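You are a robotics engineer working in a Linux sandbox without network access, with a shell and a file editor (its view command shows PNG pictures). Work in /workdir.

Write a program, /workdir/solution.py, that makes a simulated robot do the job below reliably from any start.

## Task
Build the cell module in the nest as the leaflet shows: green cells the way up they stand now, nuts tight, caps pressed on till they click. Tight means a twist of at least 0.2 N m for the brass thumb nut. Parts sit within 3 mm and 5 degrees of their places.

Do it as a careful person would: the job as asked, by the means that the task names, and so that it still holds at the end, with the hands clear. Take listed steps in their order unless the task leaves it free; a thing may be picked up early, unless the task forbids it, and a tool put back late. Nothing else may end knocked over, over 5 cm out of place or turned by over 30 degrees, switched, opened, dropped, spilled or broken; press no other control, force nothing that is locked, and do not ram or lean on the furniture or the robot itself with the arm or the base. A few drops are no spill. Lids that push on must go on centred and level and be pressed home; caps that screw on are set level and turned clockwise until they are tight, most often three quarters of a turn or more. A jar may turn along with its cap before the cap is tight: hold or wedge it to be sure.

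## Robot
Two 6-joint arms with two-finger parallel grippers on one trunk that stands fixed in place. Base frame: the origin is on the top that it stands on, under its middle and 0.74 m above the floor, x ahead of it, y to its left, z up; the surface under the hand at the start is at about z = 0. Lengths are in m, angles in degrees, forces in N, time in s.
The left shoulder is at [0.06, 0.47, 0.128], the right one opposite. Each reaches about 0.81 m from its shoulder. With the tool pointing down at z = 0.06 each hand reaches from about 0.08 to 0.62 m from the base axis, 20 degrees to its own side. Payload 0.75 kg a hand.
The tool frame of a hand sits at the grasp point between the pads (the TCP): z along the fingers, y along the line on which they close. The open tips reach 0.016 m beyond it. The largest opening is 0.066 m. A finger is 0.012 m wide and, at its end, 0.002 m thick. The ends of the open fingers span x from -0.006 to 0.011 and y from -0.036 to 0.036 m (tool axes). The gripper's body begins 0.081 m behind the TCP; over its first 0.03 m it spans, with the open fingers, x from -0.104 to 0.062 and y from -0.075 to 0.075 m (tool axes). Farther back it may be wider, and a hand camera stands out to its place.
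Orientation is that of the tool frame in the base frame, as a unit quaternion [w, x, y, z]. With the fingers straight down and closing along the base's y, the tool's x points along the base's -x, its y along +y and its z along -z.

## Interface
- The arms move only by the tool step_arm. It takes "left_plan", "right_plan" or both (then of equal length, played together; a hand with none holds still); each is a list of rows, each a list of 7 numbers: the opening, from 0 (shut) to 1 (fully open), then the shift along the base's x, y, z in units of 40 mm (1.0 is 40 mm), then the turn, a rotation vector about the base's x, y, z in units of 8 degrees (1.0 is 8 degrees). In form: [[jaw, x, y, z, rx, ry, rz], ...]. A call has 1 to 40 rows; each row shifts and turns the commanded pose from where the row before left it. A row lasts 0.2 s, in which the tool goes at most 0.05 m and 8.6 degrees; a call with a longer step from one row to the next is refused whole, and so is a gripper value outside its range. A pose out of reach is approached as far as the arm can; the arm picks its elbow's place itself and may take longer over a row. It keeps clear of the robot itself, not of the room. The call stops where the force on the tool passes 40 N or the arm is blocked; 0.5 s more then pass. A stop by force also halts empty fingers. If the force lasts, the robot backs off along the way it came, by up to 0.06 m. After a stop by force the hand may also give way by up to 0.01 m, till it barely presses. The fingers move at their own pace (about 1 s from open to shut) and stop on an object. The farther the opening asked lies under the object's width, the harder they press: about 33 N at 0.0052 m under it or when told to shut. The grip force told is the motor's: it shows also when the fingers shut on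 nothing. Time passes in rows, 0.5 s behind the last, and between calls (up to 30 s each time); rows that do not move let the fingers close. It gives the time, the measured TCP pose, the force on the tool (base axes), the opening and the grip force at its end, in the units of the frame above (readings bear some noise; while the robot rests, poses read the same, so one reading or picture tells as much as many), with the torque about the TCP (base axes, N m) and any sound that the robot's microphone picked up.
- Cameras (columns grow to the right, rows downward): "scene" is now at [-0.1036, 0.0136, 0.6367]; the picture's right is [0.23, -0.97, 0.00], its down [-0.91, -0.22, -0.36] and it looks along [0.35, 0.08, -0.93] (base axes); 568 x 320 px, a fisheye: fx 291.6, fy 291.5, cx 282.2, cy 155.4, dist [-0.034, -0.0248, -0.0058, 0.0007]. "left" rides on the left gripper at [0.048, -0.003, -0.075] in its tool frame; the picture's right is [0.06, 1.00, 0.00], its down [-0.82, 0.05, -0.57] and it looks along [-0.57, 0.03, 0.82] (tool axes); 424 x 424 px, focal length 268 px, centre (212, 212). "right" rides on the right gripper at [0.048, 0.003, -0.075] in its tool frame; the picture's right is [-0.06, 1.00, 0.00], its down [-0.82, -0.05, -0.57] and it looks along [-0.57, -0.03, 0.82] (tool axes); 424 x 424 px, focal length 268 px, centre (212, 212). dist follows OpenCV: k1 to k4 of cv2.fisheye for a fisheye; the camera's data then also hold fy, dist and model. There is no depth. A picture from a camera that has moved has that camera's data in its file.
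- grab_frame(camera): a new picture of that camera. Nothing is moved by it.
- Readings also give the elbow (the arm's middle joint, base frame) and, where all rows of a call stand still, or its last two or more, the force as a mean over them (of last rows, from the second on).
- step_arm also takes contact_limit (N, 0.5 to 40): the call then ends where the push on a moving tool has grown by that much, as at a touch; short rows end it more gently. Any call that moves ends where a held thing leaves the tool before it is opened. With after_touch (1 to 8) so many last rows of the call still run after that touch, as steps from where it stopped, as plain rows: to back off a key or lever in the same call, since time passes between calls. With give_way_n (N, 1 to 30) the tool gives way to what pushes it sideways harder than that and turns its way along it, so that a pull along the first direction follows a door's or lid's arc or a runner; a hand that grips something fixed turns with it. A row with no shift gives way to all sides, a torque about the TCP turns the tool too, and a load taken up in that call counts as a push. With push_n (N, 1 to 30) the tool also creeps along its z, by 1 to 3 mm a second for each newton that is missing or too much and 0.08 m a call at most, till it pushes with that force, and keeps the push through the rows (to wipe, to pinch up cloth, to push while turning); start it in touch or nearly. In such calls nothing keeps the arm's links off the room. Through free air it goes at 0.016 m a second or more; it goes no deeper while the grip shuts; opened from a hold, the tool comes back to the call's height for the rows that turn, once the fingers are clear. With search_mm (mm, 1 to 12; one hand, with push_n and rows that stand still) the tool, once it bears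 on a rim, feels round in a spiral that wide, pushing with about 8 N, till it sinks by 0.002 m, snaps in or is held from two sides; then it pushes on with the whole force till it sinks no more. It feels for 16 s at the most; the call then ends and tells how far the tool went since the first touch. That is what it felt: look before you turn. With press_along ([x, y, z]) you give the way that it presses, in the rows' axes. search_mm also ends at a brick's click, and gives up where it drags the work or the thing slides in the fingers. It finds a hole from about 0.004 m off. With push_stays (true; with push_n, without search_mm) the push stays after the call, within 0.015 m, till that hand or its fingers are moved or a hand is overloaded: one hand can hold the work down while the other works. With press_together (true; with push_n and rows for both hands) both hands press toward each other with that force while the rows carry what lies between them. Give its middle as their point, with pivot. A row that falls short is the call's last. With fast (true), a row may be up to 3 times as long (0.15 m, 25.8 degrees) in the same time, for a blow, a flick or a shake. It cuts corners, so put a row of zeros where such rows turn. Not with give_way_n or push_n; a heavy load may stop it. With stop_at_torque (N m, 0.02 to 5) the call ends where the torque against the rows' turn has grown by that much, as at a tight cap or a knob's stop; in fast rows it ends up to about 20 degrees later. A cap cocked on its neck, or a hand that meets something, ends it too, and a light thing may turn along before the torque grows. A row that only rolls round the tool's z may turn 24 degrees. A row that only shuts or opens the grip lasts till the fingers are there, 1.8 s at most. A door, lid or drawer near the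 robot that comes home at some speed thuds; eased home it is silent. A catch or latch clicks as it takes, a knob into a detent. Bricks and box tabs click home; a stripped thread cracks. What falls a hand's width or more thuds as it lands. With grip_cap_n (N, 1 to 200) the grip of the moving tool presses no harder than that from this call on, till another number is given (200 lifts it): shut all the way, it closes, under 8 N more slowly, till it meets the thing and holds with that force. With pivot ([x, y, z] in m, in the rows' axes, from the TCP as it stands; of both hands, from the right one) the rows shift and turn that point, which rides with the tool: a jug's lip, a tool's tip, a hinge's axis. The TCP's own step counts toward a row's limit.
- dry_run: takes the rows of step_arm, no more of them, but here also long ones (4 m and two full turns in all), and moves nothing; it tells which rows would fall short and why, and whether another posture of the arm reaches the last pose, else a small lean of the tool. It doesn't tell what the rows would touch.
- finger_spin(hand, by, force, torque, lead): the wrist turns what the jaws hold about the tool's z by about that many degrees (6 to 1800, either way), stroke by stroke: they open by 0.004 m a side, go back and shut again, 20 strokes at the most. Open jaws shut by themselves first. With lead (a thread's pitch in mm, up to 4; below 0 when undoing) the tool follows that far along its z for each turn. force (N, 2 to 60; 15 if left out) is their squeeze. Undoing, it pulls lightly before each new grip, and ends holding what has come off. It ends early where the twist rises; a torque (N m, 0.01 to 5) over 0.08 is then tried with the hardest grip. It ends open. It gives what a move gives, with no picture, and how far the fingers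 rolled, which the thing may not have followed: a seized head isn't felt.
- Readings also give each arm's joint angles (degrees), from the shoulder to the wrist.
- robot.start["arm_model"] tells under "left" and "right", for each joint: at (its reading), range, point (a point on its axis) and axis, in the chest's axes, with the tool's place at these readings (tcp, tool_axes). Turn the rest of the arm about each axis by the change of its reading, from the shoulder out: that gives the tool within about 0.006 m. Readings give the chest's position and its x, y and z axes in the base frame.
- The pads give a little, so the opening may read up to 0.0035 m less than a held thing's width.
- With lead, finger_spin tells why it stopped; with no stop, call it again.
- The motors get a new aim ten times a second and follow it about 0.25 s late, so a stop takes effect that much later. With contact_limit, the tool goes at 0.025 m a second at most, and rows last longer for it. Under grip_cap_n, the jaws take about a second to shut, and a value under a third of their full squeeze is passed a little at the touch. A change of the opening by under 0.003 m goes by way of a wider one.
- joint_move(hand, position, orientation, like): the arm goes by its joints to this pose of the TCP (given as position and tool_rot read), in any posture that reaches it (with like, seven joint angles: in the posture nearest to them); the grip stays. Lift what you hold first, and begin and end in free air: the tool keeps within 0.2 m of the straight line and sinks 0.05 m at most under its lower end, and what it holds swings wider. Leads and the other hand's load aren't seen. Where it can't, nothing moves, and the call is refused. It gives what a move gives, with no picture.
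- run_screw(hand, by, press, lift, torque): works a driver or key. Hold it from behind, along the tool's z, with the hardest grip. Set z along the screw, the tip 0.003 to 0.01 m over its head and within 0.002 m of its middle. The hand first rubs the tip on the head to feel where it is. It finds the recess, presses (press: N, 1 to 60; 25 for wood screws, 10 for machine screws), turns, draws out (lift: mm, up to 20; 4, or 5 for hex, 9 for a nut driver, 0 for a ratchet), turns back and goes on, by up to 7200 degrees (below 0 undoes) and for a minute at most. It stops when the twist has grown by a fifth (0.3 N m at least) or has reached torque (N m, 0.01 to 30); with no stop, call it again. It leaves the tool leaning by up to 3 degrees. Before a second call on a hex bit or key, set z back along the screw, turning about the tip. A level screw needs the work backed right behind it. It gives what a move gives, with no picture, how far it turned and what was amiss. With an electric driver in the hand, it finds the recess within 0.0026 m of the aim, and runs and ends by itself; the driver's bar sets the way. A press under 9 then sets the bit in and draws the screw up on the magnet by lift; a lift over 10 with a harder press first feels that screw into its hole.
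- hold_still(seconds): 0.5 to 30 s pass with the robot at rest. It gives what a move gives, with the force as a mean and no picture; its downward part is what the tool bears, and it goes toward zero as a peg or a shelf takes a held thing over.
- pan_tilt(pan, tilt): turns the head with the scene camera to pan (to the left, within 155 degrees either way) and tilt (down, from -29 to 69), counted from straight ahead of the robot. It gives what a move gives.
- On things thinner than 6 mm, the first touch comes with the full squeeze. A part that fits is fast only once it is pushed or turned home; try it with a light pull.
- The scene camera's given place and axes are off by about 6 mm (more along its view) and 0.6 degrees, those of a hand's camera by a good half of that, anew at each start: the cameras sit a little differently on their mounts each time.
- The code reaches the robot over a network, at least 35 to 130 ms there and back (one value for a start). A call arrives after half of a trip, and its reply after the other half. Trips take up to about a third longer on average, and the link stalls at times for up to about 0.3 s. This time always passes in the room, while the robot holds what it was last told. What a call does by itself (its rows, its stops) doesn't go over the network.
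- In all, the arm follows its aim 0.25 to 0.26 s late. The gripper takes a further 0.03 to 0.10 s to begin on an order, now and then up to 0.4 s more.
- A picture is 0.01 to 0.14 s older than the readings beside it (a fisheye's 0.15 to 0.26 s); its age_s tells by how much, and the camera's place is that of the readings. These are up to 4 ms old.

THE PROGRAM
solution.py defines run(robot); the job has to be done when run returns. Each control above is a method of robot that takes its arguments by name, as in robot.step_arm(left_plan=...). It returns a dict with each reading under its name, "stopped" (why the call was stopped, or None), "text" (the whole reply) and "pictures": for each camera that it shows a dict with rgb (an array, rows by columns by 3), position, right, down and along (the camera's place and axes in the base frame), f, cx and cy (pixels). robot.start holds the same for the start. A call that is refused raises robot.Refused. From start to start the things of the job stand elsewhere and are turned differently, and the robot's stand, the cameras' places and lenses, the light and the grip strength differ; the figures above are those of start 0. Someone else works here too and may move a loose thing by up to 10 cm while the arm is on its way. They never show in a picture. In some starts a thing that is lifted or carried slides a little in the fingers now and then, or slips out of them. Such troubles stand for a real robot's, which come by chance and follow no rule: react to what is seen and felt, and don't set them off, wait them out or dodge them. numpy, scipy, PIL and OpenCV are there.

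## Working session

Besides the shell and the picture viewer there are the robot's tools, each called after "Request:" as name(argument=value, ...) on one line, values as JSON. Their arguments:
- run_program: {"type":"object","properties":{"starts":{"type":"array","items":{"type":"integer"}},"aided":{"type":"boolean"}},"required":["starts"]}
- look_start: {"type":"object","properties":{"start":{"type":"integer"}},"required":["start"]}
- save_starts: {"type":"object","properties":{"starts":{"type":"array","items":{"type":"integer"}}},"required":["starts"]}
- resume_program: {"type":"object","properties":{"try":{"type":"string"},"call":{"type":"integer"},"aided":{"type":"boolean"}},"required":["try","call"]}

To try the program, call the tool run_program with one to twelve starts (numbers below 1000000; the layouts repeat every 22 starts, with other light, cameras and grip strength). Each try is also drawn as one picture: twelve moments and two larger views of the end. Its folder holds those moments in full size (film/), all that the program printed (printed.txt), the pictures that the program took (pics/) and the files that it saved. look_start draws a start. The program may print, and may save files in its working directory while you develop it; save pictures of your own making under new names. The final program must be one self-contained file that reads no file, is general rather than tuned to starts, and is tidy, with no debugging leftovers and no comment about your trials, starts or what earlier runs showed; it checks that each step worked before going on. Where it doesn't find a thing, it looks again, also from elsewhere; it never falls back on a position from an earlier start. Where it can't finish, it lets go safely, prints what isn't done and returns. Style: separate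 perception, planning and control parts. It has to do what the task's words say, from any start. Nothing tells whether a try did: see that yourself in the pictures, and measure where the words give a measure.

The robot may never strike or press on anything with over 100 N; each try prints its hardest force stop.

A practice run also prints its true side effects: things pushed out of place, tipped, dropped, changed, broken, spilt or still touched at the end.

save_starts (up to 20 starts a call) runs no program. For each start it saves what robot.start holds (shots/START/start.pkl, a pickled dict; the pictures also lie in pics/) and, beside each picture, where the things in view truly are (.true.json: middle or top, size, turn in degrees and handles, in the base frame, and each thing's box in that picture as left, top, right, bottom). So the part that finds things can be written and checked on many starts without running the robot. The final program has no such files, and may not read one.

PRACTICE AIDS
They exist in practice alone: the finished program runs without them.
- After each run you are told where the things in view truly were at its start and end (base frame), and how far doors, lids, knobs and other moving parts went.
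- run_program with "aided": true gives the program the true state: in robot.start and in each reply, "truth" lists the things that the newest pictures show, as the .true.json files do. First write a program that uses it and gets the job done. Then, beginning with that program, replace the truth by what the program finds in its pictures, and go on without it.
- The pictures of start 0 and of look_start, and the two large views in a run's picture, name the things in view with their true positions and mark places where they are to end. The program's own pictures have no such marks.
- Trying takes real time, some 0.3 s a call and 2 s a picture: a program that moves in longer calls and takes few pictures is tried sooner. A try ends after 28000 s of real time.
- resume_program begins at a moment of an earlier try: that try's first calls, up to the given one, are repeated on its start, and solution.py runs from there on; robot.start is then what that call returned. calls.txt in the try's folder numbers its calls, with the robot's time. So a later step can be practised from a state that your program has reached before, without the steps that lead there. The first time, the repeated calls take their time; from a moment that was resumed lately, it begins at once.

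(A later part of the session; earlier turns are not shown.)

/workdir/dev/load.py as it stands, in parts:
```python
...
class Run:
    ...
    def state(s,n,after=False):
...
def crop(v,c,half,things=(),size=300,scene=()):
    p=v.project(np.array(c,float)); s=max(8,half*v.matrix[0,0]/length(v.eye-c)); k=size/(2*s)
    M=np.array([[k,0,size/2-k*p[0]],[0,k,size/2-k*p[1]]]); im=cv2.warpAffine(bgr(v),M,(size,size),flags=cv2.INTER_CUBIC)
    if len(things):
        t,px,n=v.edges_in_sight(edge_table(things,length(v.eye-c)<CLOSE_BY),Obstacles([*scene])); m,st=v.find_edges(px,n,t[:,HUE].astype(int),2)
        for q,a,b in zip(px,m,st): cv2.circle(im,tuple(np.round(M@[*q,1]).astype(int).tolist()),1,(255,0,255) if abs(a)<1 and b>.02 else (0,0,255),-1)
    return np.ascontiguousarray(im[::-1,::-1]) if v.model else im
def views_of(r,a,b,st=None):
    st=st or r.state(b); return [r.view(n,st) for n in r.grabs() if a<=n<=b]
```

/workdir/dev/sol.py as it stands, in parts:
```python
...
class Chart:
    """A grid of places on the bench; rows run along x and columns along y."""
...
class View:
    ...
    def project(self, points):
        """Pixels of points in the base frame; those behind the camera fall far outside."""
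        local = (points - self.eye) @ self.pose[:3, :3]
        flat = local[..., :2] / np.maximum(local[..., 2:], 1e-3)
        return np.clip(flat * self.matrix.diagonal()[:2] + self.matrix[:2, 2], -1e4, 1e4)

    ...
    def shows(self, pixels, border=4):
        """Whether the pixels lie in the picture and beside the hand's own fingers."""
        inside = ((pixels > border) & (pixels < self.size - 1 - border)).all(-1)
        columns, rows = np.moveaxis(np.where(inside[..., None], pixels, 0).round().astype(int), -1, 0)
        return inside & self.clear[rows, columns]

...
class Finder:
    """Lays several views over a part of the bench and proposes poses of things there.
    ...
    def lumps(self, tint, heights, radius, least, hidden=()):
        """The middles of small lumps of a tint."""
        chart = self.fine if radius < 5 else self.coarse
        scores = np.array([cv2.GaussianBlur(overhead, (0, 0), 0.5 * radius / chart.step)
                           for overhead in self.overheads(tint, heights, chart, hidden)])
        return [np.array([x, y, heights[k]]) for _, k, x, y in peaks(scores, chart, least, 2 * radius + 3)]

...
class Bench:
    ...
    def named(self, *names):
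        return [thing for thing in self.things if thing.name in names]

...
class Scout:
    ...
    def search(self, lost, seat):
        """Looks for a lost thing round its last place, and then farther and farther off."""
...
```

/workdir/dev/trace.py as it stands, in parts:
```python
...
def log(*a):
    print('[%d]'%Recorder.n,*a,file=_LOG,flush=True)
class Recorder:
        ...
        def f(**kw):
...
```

```bash
cd /workdir/dev && awk -F'[][]' '$2>=385 && $2<=560' ../runs/041_start89/log.txt | grep -v CHECKP | cut -c1-170 | sed -n '1,70p'; cat > a6.py <<'E'
from load import *
R=Run('041_start83'); b=R.state(754); vs=views_of(R,755,908,b)
ch=Chart((-200,-560),(620,580),2.0); f=Finder(vs,ch,0); print([p.round() for p in f.lumps('brass',np.arange(7,20,4.),13,0.1,b.bench.named('nut','leaflet'))][:8])
c=np.array([0,0,10.]); vv=[v for v in vs if v.shows(v.project(c+(30,0,0)))]; print(len(vv)); ims=[crop(v,c,160,[],380) for v in vv[:8]]; ims+=ims[:1]*(8-len(ims))
cv2.imwrite('/workdir/tmp/m.png',np.vstack([np.hstack(ims[:4]),np.hstack(ims[4:8])]))
E
python a6.py
```

```text
[385] DROPPED 10
[385] SETBACK the cell was dropped on purpose
[385]   FORGET cell [307.6  -9.6 101.6] [  0.3   0.2 -60.5]
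[394]   found cell 0.79 [335.1 -24.5  11.1] [-51.8  76.4  53.5] tilt 88
[404] EVERYWHERE ['cell']
[461]   missing ['cell']
[464]   confirm cell True 0.71 first 0.71 [-0.51 -0.9  -1.29  2.63 -1.04  0.78]
[464]   ENDS cell [0.   0.17] [0. 1.]   [334.6 -25.4   9.8] [-50.7  73.8  55.1]
[464] PLAN cell left cost 0.70 final [490.3 179.    0. ] [ -0.   0. -30.] lean 7 8 grip [ 1.2  0.  69.2] [  0.  172.5   0. ] open 32 32
[466]   confirm cell True 0.73 first 0.73 [ 0.04  0.03 -0.    0.   -0.   -0.  ]
[471]     shut 16.6 [ 0.7 -0.6  6. ]
[475]   sight 0.74 moved [ 0.23  0.16  0.07 -0.28  0.45  0.09] slack [0.43 0.48 1.28] off [-2.1  -2.01 83.68  0.22 -0.28 -0.15]
[476]     bring [ 0.28 -0.07 39.26  0.18 -0.29 -0.16] [ 0.2 -0.7  4. ]
[477]   sight 0.75 moved [ 1.34 -0.26 -0.46  0.13  1.29 -0.05] slack [0.64 0.77 0.42] off [-0.15  1.76 38.65  1.49  0.02 -0.05]
[478]     bring [ 1.65  0.99 30.27  0.7   0.05 -0.07] [  8.2 -19.    0.4]
[479]     bring [-0.71  0.08 29.2   0.47  0.32 -0.09] [  8.4 -16.8   0.2]
[480]     bring [ 0.01  1.25 12.02  0.2   0.3  -0.1 ] [ 0.5 -0.9  5. ]
[481]   sight 0.73 moved [ 0.47  0.09 -0.33 -0.06  0.38  0.03] slack [0.54 0.57 0.44] off [ 0.11  1.97 12.14  0.73  0.22 -0.13]
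[484]   over cell 0.73 [-0.81  0.67  1.76 -0.1   0.24  0.  ] side 1.0 up 1.8 ptp 0.1 slack [0.59 1.01 0.69]
[484] PLAN cell left cost 4.22 final [334.6 -25.4   9.8] [-80.2 -55.  -87.4] lean 55 30 grip [ 7.2  0.  66.4] [   0. -150.    0.] open 32 32
[486]   confirm cell True 0.76 first 0.76 [ 0.55  0.15 -0.22  0.59 -0.23  0.15]
[491]     shut 16.9 [-0.2  0.4  4.9]
[494]   sight 0.90 moved [ 8.75  0.01  3.8  -0.05  8.57 -0.07] slack [-0.23  0.37  0.36] off [ 8.37 -2.24 86.82 -2.35 -8.11  0.04]
[495]     bring [-0.1   0.23 39.98  0.08 -0.11  0.04] [-3.5 13.6 -1.2]
[496]   sight 0.85 moved [-0.32 -0.15 -0.34  0.07 -0.41  0.06] slack [ 0.27 -0.03  0.98] off [-0.34  0.18 40.78  0.28  0.37  0.02]
[497]     bring [ 0.57  0.3  34.76  0.11  0.14  0.11] [  2.5 -14.8   1.5]
[498]   >> step_arm stopped in row 8 (left hand): the force on the tool changed by as much as w
[498]     bring [ 9.46 -2.77 24.16 -1.17 -1.34  0.5 ] [ 2.  -0.1 -1.2]
[499]   sight 0.75 moved [-4.56 -0.07 -2.28  0.   -5.37 -0.  ] slack [0.25 0.27 0.86] off [ 4.51 -1.09 24.33  0.21  3.86  0.38]
[502]     bring [-2.54  1.29 35.09  0.36  0.34  0.  ] [  3.6 -18.3  -1. ]
[503]   sight 0.72 moved [ 0.39  0.03 -0.12  0.01  0.23  0.01] slack [0.2  0.06 1.09] off [-2.02  0.95 35.6   0.31 -0.    0.11]
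[504]     bring [-0.28  1.23 35.22  0.18 -0.14  0.07] [  3.4 -14.   -1.2]
[505]     bring [ 6.65 -2.79 25.47 -1.4  -0.92  0.18] [ 1.1 -4.2 14.8]
[506]   sight 0.70 moved [ 4.69 -0.05  2.16  0.    4.31  0.  ] slack [0.46 0.25 0.55] off [11.82 -4.01 25.23 -2.57 -5.06  0.3 ]
[508]     bring [ 1.86  0.13 37.77  0.29 -0.1  -0.1 ] [-3.5 14.  -2.2]
[509]   sight 0.67 moved [ 0.42 -0.02  0.3   0.01  0.32  0.01] slack [ 0.16 -0.03  0.73] off [ 1.77 -0.15 37.85  0.27 -0.3  -0.15]
[510]     bring [ 0.14 -0.65 32.82 -0.05 -0.04 -0.18] [ 0.4 -2.7  4.1]
[511]     bring [ 7.04 -4.62 24.21 -1.37 -0.97  0.  ] [ 2.7 -6.9 14.2]
[512]   sight 0.64 moved [-0.08  0.07 -0.29  0.01 -0.53  0.03] slack [0.3  0.09 0.5 ] off [ 7.18 -4.6  24.22 -1.26 -0.55 -0.07]
[514]     bring [-2.06  1.   37.59  0.06  0.2   0.06] [  5.7 -16.4  -2.1]
[515]   sight 0.64 moved [-3.46 -0.01 -4.74 -0.   -4.47 -0.01] slack [0.19 0.21 0.57] off [-7.    2.45 40.72  1.24  4.53  0.11]
[516]     bring [-1.3   1.05 31.02 -0.05  0.54  0.1 ] [  3.8 -17.1  -2.2]
[517]     bring [-1.94  0.97 32.29 -0.17  0.35  0.01] [  2.2 -16.   -1.4]
[518]     bring [-1.53  2.55 29.61  0.04 -0.1   0.14] [ 0.  -2.3  4. ]
[519]     bring [ 8.12 -0.92 24.98 -1.16 -1.28  0.11] [ 1.8 -3.  13.1]
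[520]   sight 0.51 moved [-4.29  0.03 -2.22  0.02 -4.75  0.03] slack [0.37 0.35 0.89] off [ 3.53  0.49 25.18  0.11  3.34  0.03]
[521] SETBACK the cell does not go into its seat
[521]   FORGET cell [260.8 -24.8  55.8] [  5.8  -0.1 164.4]
[522]   set_down [102.  116.5   0. ] [  0.   0. -75.]
[524]   sight 0.51 moved [-3.67 -0.12 -2.27 -0.04 -3.8  -0.09] slack [-0.   -0.43 -0.04] off [ 1.22 -5.67 45.82 -4.25 -1.26  0.08]
[525]     bring [-0.5  -0.99 13.16 -0.54  0.15 -0.26] [-0.7  5.1  3. ]
[526]     bring [ 0.6   0.32  3.95 -0.25 -0.14  0.2 ] [ 0.4 -2.4  3.2]
[527]     bring [ 0.48 -1.37  0.64 -0.53 -0.19  0.04] [-0.3  3.5  7.3]
[530]   confirm cell False 0.29 first 0.19 [ 2.53 10.8   0.   -0.    0.    0.  ]
[530] SETBACK the cell is not where it was
[538]   found cell 0.85 [110.1  87.9  10.3] [-79.6  62.1  79.5] tilt 90
[548] EVERYWHERE ['cell']
[]
26
```

View /workdir/tmp/m.png

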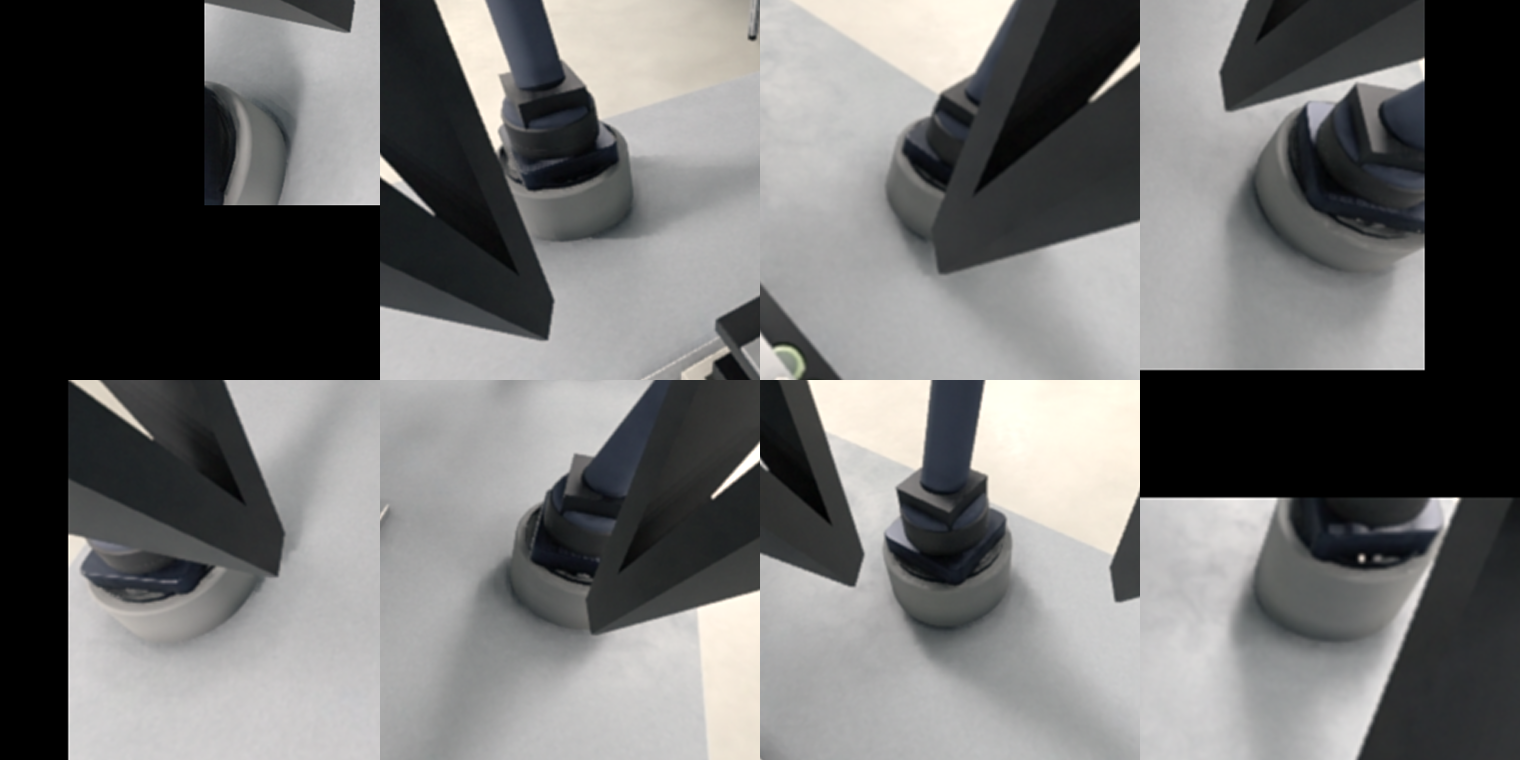

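```bash
cd /workdir && cat > dev/s17.py <<'E'
import glob,re,sys,collections,numpy as np
from scipy.spatial.transform import Rotation as Ro
S=collections.defaultdict(list)
for f in sorted(glob.glob('/workdir/runs/03[2-9]*/log.txt')+glob.glob('/workdir/runs/04*/log.txt')):
    cur=None
    for l in open(f):
        if ' PLAN ' in l and ' final ' in l:
            name=re.search(r'PLAN (.*) (left|right)',l)[1].split()[-1]; g=re.findall(r'\[([^\]]*)\]',l.split('grip')[1]); p,r=(np.array(x.split(),float) for x in g[:2])
            R=Ro.from_rotvec(r,degrees=True).as_matrix(); a=round(np.degrees(np.arctan2(R[2,0],-R[2,2]))/7.5)*7.5
            cur=[name,a,0,f.split('/')[3].replace('start','')+l.split()[0],0]
        elif cur and ' sight ' in l: cur[2]+=1
        elif cur and ('DROPPED' in l or 'slipped' in l): cur=None
        elif cur and (' over ' in l or 'SETBACK' in l):
            if cur[2]: S[cur[0],cur[1]].append(((cur[2]-1)//2+('SETBACK' in l),cur[3]))
            cur=None
for k in sorted(S):
    v=S[k]; print(k,len(v),'retries',sum(x[0]>1 for x in v),[x for x in v if x[0]>1][-4:])
E
python dev/s17.py
```

```text
('bar', -30.0) 6 retries 0 []
('bar', -22.5) 3 retries 0 []
('bar', -7.5) 9 retries 1 [(2, '033_34[373]')]
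('bar', 0.0) 77 retries 4 [(3, '033_63[775]'), (2, '034_85[435]'), (3, '037_56[402]'), (3, '039_72[402]')]
('bar', 7.5) 12 retries 1 [(2, '032_23[397]')]
('bar', 22.5) 1 retries 0 []
('bar', 30.0) 2 retries 0 []
('cap', -30.0) 6 retries 3 [(4, '034_17[714]'), (2, '036_46[696]'), (2, '039_68[616]')]
('cap', -22.5) 14 retries 1 [(5, '034_14[1268]')]
('cap', -15.0) 25 retries 4 [(5, '034_14[1313]'), (5, '034_14[1364]'), (5, '034_14[1414]'), (2, '039_79[749]')]
('cap', -7.5) 9 retries 0 []
('cap', 0.0) 49 retries 12 [(5, '034_14[1110]'), (5, '034_14[1164]'), (5, '034_14[1215]'), (5, '041_84[882]')]
('cap', 15.0) 6 retries 2 [(5, '034_14[1461]'), (2, '039_75[723]')]
('cap', 30.0) 6 retries 0 []
('carrier', -7.5) 6 retries 0 []
('carrier', 0.0) 38 retries 0 []
('carrier', 22.5) 14 retries 0 []
('cell', -37.5) 1 retries 0 []
('cell', -30.0) 23 retries 2 [(5, '033_63[198]'), (2, '033_63[298]')]
('cell', -22.5) 80 retries 4 [(3, '033_59[242]'), (2, '034_14[230]'), (2, '036_46[164]'), (3, '039_75[363]')]
('cell', -15.0) 118 retries 6 [(2, '037_53[324]'), (2, '037_55[300]'), (2, '037_66[284]'), (2, '041_91[204]')]
('cell', -7.5) 216 retries 5 [(2, '033_63[713]'), (2, '034_4[149]'), (2, '038_52[169]'), (2, '041_86[201]')]
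('cell', 0.0) 221 retries 9 [(2, '039_79[277]'), (2, '039_79[374]'), (2, '039_79[408]'), (2, '041_84[324]')]
('cell', 7.5) 1 retries 0 []
('cell', 15.0) 3 retries 1 [(3, '039_78[317]')]
('cell', 22.5) 2 retries 0 []
('cell', 30.0) 1 retries 1 [(5, '041_89[484]')]
('cell', 37.5) 8 retries 5 [(3, '041_82[418]'), (3, '041_87[403]'), (2, '041_91[408]'), (2, '041_93[370]')]
('cell', 45.0) 27 retries 2 [(2, '034_17[434]'), (2, '035_14[363]')]
('nut', -30.0) 1 retries 1 [(2, '039_64[438]')]
('nut', -22.5) 22 retries 2 [(5, '033_63[1041]'), (4, '039_67[434]')]
('nut', -15.0) 7 retries 0 []
('nut', -7.5) 28 retries 1 [(2, '032_33[493]')]
('nut', 0.0) 37 retries 6 [(5, '037_52[522]'), (2, '037_56[543]'), (4, '038_52[536]'), (2, '039_68[441]')]
('nut', 7.5) 4 retries 1 [(5, '037_70[573]')]
('nut', 15.0) 3 retries 2 [(4, '035_17[572]'), (3, '036_42[498]')]
('nut', 22.5) 4 retries 0 []
('nut', 30.0) 4 retries 0 []
('plate', -30.0) 3 retries 0 []
('plate', -22.5) 6 retries 2 [(2, '039_79[462]'), (2, '041_84[491]')]
('plate', -7.5) 28 retries 0 []
('plate', 0.0) 15 retries 0 []
('plate', 7.5) 1 retries 0 []
```

```bash
cd /workdir && for x in 82:418:448 87:403:432 91:408:430 84:882:925; do IFS=: read s a b <<<$x; echo == $s; awk -F'[][]' -v a=$a -v b=$b '$2>=a && $2<=b' runs/041_start$s/log.txt | grep -v "CHECKP\|shut\|confirm" | sed 's/slack \[[^]]*\]//; s/  */ /g' | cut -c1-150; done
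```

```text
== 82
[418] ENDS cell [-0.84 0. ] [1. 0.] [141.4 83. 8.9] [ 55.3 77. -55.4]
[418] PLAN cell right cost 5.04 final [141.4 83. 8.9] [ 82.7 -59.4 82.8] lean 52 38 grip [ 8.1 0. 65.4] [ 0. -142.5 0. ] open 32 32
[429] sight 0.82 moved [ 9.72 0.01 6.53 -0. 10.69 -0. ] off [ 10.08 2.49 83.09 2.81 -10.08 -0.01]
[430] bring [-1.16 -3.3 38.32 -0.45 0.17 0.06] [ -3. -13.1 -1.9]
[431] sight 0.85 moved [-0.02 0.03 0.16 -0.02 -0.05 -0.02] off [-0.59 -3.43 38.08 -0.53 0.43 -0.05]
[432] bring [-0.34 -1.35 31.82 -0.36 0.19 -0.05] [1.1 2.4 4.2]
[433] bring [-0.88 0.15 30.61 -0.02 -0.06 -0.13] [ 4.8 18.6 1.8]
[434] bring [-1.43 -0.36 28.87 -0.17 -0.01 0.23] [ 4.2 18.3 0.2]
[435] bring [ 4.07 2.84 24.45 1.07 -0.77 0.03] [ 1.2 3.6 13.1]
[436] sight 0.83 moved [ 0.04 0.03 0.21 -0.02 0.07 -0.02] off [ 4.22 2.93 24.35 1.06 -0.83 0.14]
[439] bring [-0.64 0.1 39.81 0.36 0.18 -0.07] [-0.1 -2.6 -0.9]
[440] sight 0.86 moved [-0.14 0.05 0.03 -0. -0.17 -0. ] off [-0.64 0.1 39.79 0.32 0.31 -0.11]
[441] bring [-1.81 0.06 33.23 0.2 0.26 -0.11] [-0.1 2.8 4. ]
[442] bring [-1.8 0.36 30.43 0.18 0.26 0.11] [0.5 3.2 4. ]
[443] bring [ 0.1 -2.66 27.93 -0.33 -0.14 0.02] [2.1 6.6 3.1]
[444] bring [ 4.41 2.19 24.53 1.05 -1.1 0.22] [ 0.5 3.5 13.6]
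[445] sight 0.85 moved [-12.51 -0.3 -8.68 0.14 -13.64 0.24] off [-10.37 -1.54 26.09 -2.31 12.18 0.24]
[447] bring [-2.54 1.76 38.03 0. 0.37 -0.04] [ 1.7 19.5 -0.8]
[448] sight 0.79 moved [ 0.06 -0.09 0.11 0.05 0.19 0.11] off [-2.5 1.56 38.62 0.27 0.02 0.03]
== 87
[403] ENDS cell [-0.47 0. ] [0.82 0. ] [117.4 85.5 9.4] [-36.3 85. 36. ]
[403] PLAN cell left cost 4.25 final [117.4 85.5 9.4] [-100.4 -42.9 -99.7] lean 53 37 grip [ 8.1 0. 65.4] [ 0. -142.5 0. ] open 32 32
[414] sight 0.94 moved [-0.15 0.45 -0.54 -0.17 -1.29 -0.34] off [ 2.54 -0.18 81.27 0.86 -0.81 0.27]
[415] bring [ 1.27 -0.65 36.46 -0.33 -0.16 -0.26] [ 0.5 -0.9 3.2]
[416] sight 0.95 moved [ 0.06 -0.27 -0.24 0.11 -0.07 0.22] off [ 1.6 -0.89 36.91 -0.4 -0.4 -0.33]
[417] bring [ 1.82 -0.59 30.11 -0.09 -0.22 0.05] [ 0.5 -0.7 3.3]
[418] bring [ 0.95 0.03 29.14 0.17 0.12 0.44] [ 5. -8.3 -2.7]
[419] bring [-0.14 0.53 28.92 0.01 0. -0.31] [ 6.4 -10.9 -2.4]
[420] >> step_arm stopped in row 6 (left hand): the force on the tool changed by as much as w
[420] bring [ 0.5 -7.4 26.9 -2.14 -0.01 -0.04] [-2.8 2.9 -0.9]
[421] sight 0.95 moved [ 3.63 -0.02 2.91 0.02 4.08 0.03] off [ -1.38 -11.33 27.28 -5.74 1.94 -0.16]
[424] bring [-0.61 1.15 39.17 -0.14 0.05 -0.28] [-5.8 10. -1.3]
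[425] sight 0.95 moved [-0.46 -0.02 -0.24 0.02 -0.48 0.03] off [-0.53 1.57 39. 0.27 -0.2 -0.22]
[426] bring [-0.85 0.95 33.94 0.01 -0.18 -0.16] [-0.3 -0.4 3.6]
[427] bring [-0.97 -5.86 26.07 -1.82 0.06 0.3 ] [ 1.1 -1.7 14.1]
[428] sight 0.90 moved [-1.28 -0.05 -0.96 0.04 -1.8 0.08] off [-0.13 -4.59 26.13 -0.27 -0.95 0.19]
[430] bring [-0.61 -1.22 39.57 -0.07 -0.32 -0.36] [ 0.5 -1.7 3. ]
[431] sight 0.87 moved [-4.78 -0.27 -4.32 0.1 -5.69 0.2 ] off [ 2.68 4.38 40.05 4.73 -3.25 -0.35]
[432] bring [ 1.99 -0.7 31.67 0.1 -0.16 0.12] [ 1.1 -1.2 2.5]
== 91
[408] ENDS cell [0. 0.37] [0. 1.] [96.4 97. 8.9] [-30.4 -86.2 -30.4]
[408] PLAN cell left cost 4.24 final [96.4 97. 8.9] [-30.4 -86.2 -30.4] lean 52 38 grip [ 8.1 0. 65.4] [ 0. -142.5 0. ] open 32 32
[419] sight 0.80 moved [ 0.17 -0.1 0.13 0.08 0.17 0.16] off [ 0.11 0.01 82.82 0.2 -0.1 0.29]
[420] bring [-1.25 -0.49 38.55 -0.15 0.14 -0.21] [0.5 0.1 2.9]
[421] sight 0.79 moved [4.05 0.01 2.88 0.01 4.45 0.01] off [ 3.22 -1.68 37.92 -1.4 -3.84 -0.14]
[422] bring [-1.35 -0.17 31.51 -0. 0.1 -0.09] [-2.3 13.3 -1.5]
[423] bring [-0.84 0.2 30.27 0.1 0.2 -0.07] [ 0.2 -0.5 2. ]
[424] bring [ 6.89 -2.84 25.03 -1.09 -1.03 -0.03] [ 0.8 -3.3 12.6]
[425] sight 0.75 moved [ -8.86 -0.11 -6.84 0.03 -10.36 0.03] off [-3.53 0.08 25.05 1.56 9.06 -0.24]
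[427] bring [-2.26 1.65 36.39 0.16 0.56 -0.14] [ 1.8 -17.2 -2.7]
[428] sight 0.78 moved [ 0.03 0.07 0.2 -0.02 0.03 -0.04] off [-2.73 1.57 37.34 0.24 0.45 -0.07]
[429] bring [-0.76 0.21 32.91 -0.17 0.13 -0.2 ] [ 0.2 -0.7 3.5]
[430] bring [-0.1 1.82 29.25 0.29 0.09 0.18] [-1.1 7.5 0.4]
== 84
[882] PLAN black cap left cost 0.01 final [101.9 47.8 0. ] [ -0. 0. -30.] lean 0 0 grip [ 2.5 0. 21. ] [ 0. 180. 0.] open 32 32
[894] sight 0.37 moved [ -1.5 0.06 0.19 0.04 -11.18 0.02] off [ 0.46 -1.45 54.34 -9.39 -5.41 0.24]
[895] bring [-0.41 1.12 26.29 0.01 -0.02 -0.22] [-5.8 10.1 -3. ]
[896] sight 0.42 moved [ 0.04 -0.06 0.1 0.03 -0.4 0.01] off [-0.39 0.98 26.31 -0.38 -0.16 -0.27]
[897] bring [-0.41 0.79 18.75 -0.08 0. -0.17] [-1.2 2.1 1.6]
[898] >> step_arm stopped in row 6 (left hand): the force on the tool changed by as much as w
[898] bring [-0.37 0.24 11.85 -0.16 -0.14 -0.02] [-1.8 4. -1.8]
[899] >> step_arm stopped in row 5 (left hand): the force on the tool changed by as much as w
[899] bring [-0.78 0.87 12.06 -0.15 0. -0.03] [-5.6 8.8 -1.4]
[900] sight 0.42 moved [ 0.89 0.18 0.01 -0. 4.92 0.01] off [-1.26 2.02 12.11 4.1 2.52 -0.05]
[903] bring [-0.35 0.44 24.23 0.15 0. -0.19] [ 6.3 -11.4 0.6]
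[904] sight 0.39 moved [ 0.11 -0.02 0.01 -0.01 -0.43 -0.01] off [-0.23 0.65 23.61 -0.25 -0.3 -0.18]
[905] bring [-0.25 -0.13 20.84 -0.33 -0.18 0.04] [ 0.8 -1.6 4.6]
[906] bring [-0.21 0.14 16.58 -0.05 -0.05 0.04] [-0.9 1.3 1.3]
[907] >> step_arm stopped in row 7 (left hand): the force on the tool changed by as much as w
[907] bring [-0.72 0.84 11.77 -0.07 0.02 0.04] [-4.6 8.8 -1.4]
[908] >> step_arm stopped in row 5 (left hand): the force on the tool changed by as much as w
[908] bring [-0.21 0.59 11.08 -0.32 -0.23 0.02] [-2.9 4.5 -1.3]
[909] sight 0.41 moved [ 0.04 -0.05 -0.01 0.02 -0.12 -0. ] off [-0.51 0.82 11.56 -0.41 -0.22 -0.01]
[912] bring [ 0.99 -1.33 27.06 -0.4 -0.18 -0.26] [ 0.6 -1. 4.8]
[913] sight 0.40 moved [ 0.31 0.06 -3.13 0.05 0.48 0.02] off [ 1.18 -1.59 30.06 -0. 0.05 -0.23]
[914] bring [ 1.28 -1.48 19.93 -0.14 -0.13 0.38] [ 1.2 -1. 4.8]
[915] bring [ 1.05 -1.36 16.27 0.14 0.07 0.12] [ 0. -0.8 3.6]
[916] >> step_arm stopped in row 6 (left hand): the force on the tool changed by as much as w
[916] bring [ 0.39 -0.47 14.86 -0.11 -0.21 -0.21] [-5.2 9.2 -2. ]
[917] >> step_arm stopped in row 6 (left hand): the force on the tool changed by as much as w
[917] bring [-0.74 -0.35 14.86 0.01 0.15 -0.36] [-4.8 7.3 -1.4]
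[918] sight 0.49 moved [ 1.41 -0.04 3.11 0.05 10.88 -0.01] off [-1.48 1.26 12.09 9.32 5.67 -0.34]
[921] bring [-0.34 1.21 24.85 0.28 -0.01 0.02] [ 6.1 -10.4 -0.3]
[922] sight 0.33 moved [ 0.17 0. 0.02 0.02 0.08 -0. ] off [-0.72 1.18 25.04 0.37 0.08 0.08]
[923] bring [-0.94 1.31 21.27 -0.19 -0.19 0.17] [ 5.7 -11.5 0.3]
[924] >> step_arm stopped in row 7 (left hand): the force on the tool changed by as much as w
[924] bring [-1.85 1.63 11.93 -0.48 -0.06 -0.11] [-3.7 4.5 -3. ]
[925] >> step_arm stopped in row 5 (left hand): the force on the tool changed by as much as w
[925] bring [-0.64 1.46 11.61 -0.44 -0.32 -0.12] [-0.2 1.5 0.2]
```

```bash
cd /workdir; ls; wc -l src/*.py; diff -r src bak/src_15 && echo same; ls runs | tail -15
```

```text
bak
build.py
dev
pics
runs
shots
solution.py
src
start0
tmp
   232 src/10_geometry.py
   277 src/20_shapes.py
   144 src/25_robot.py
   302 src/30_views.py
   279 src/35_finding.py
   190 src/40_bench.py
   393 src/45_planning.py
    98 src/48_seats.py
   196 src/50_control.py
   285 src/60_handling.py
   215 src/70_job.py
  2611 total
same
039_start78
039_start79
040_start65
041_start81
041_start82
041_start83
041_start84
041_start86
041_start87
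041_start88
041_start89
041_start90
041_start91
041_start92
041_start93
```

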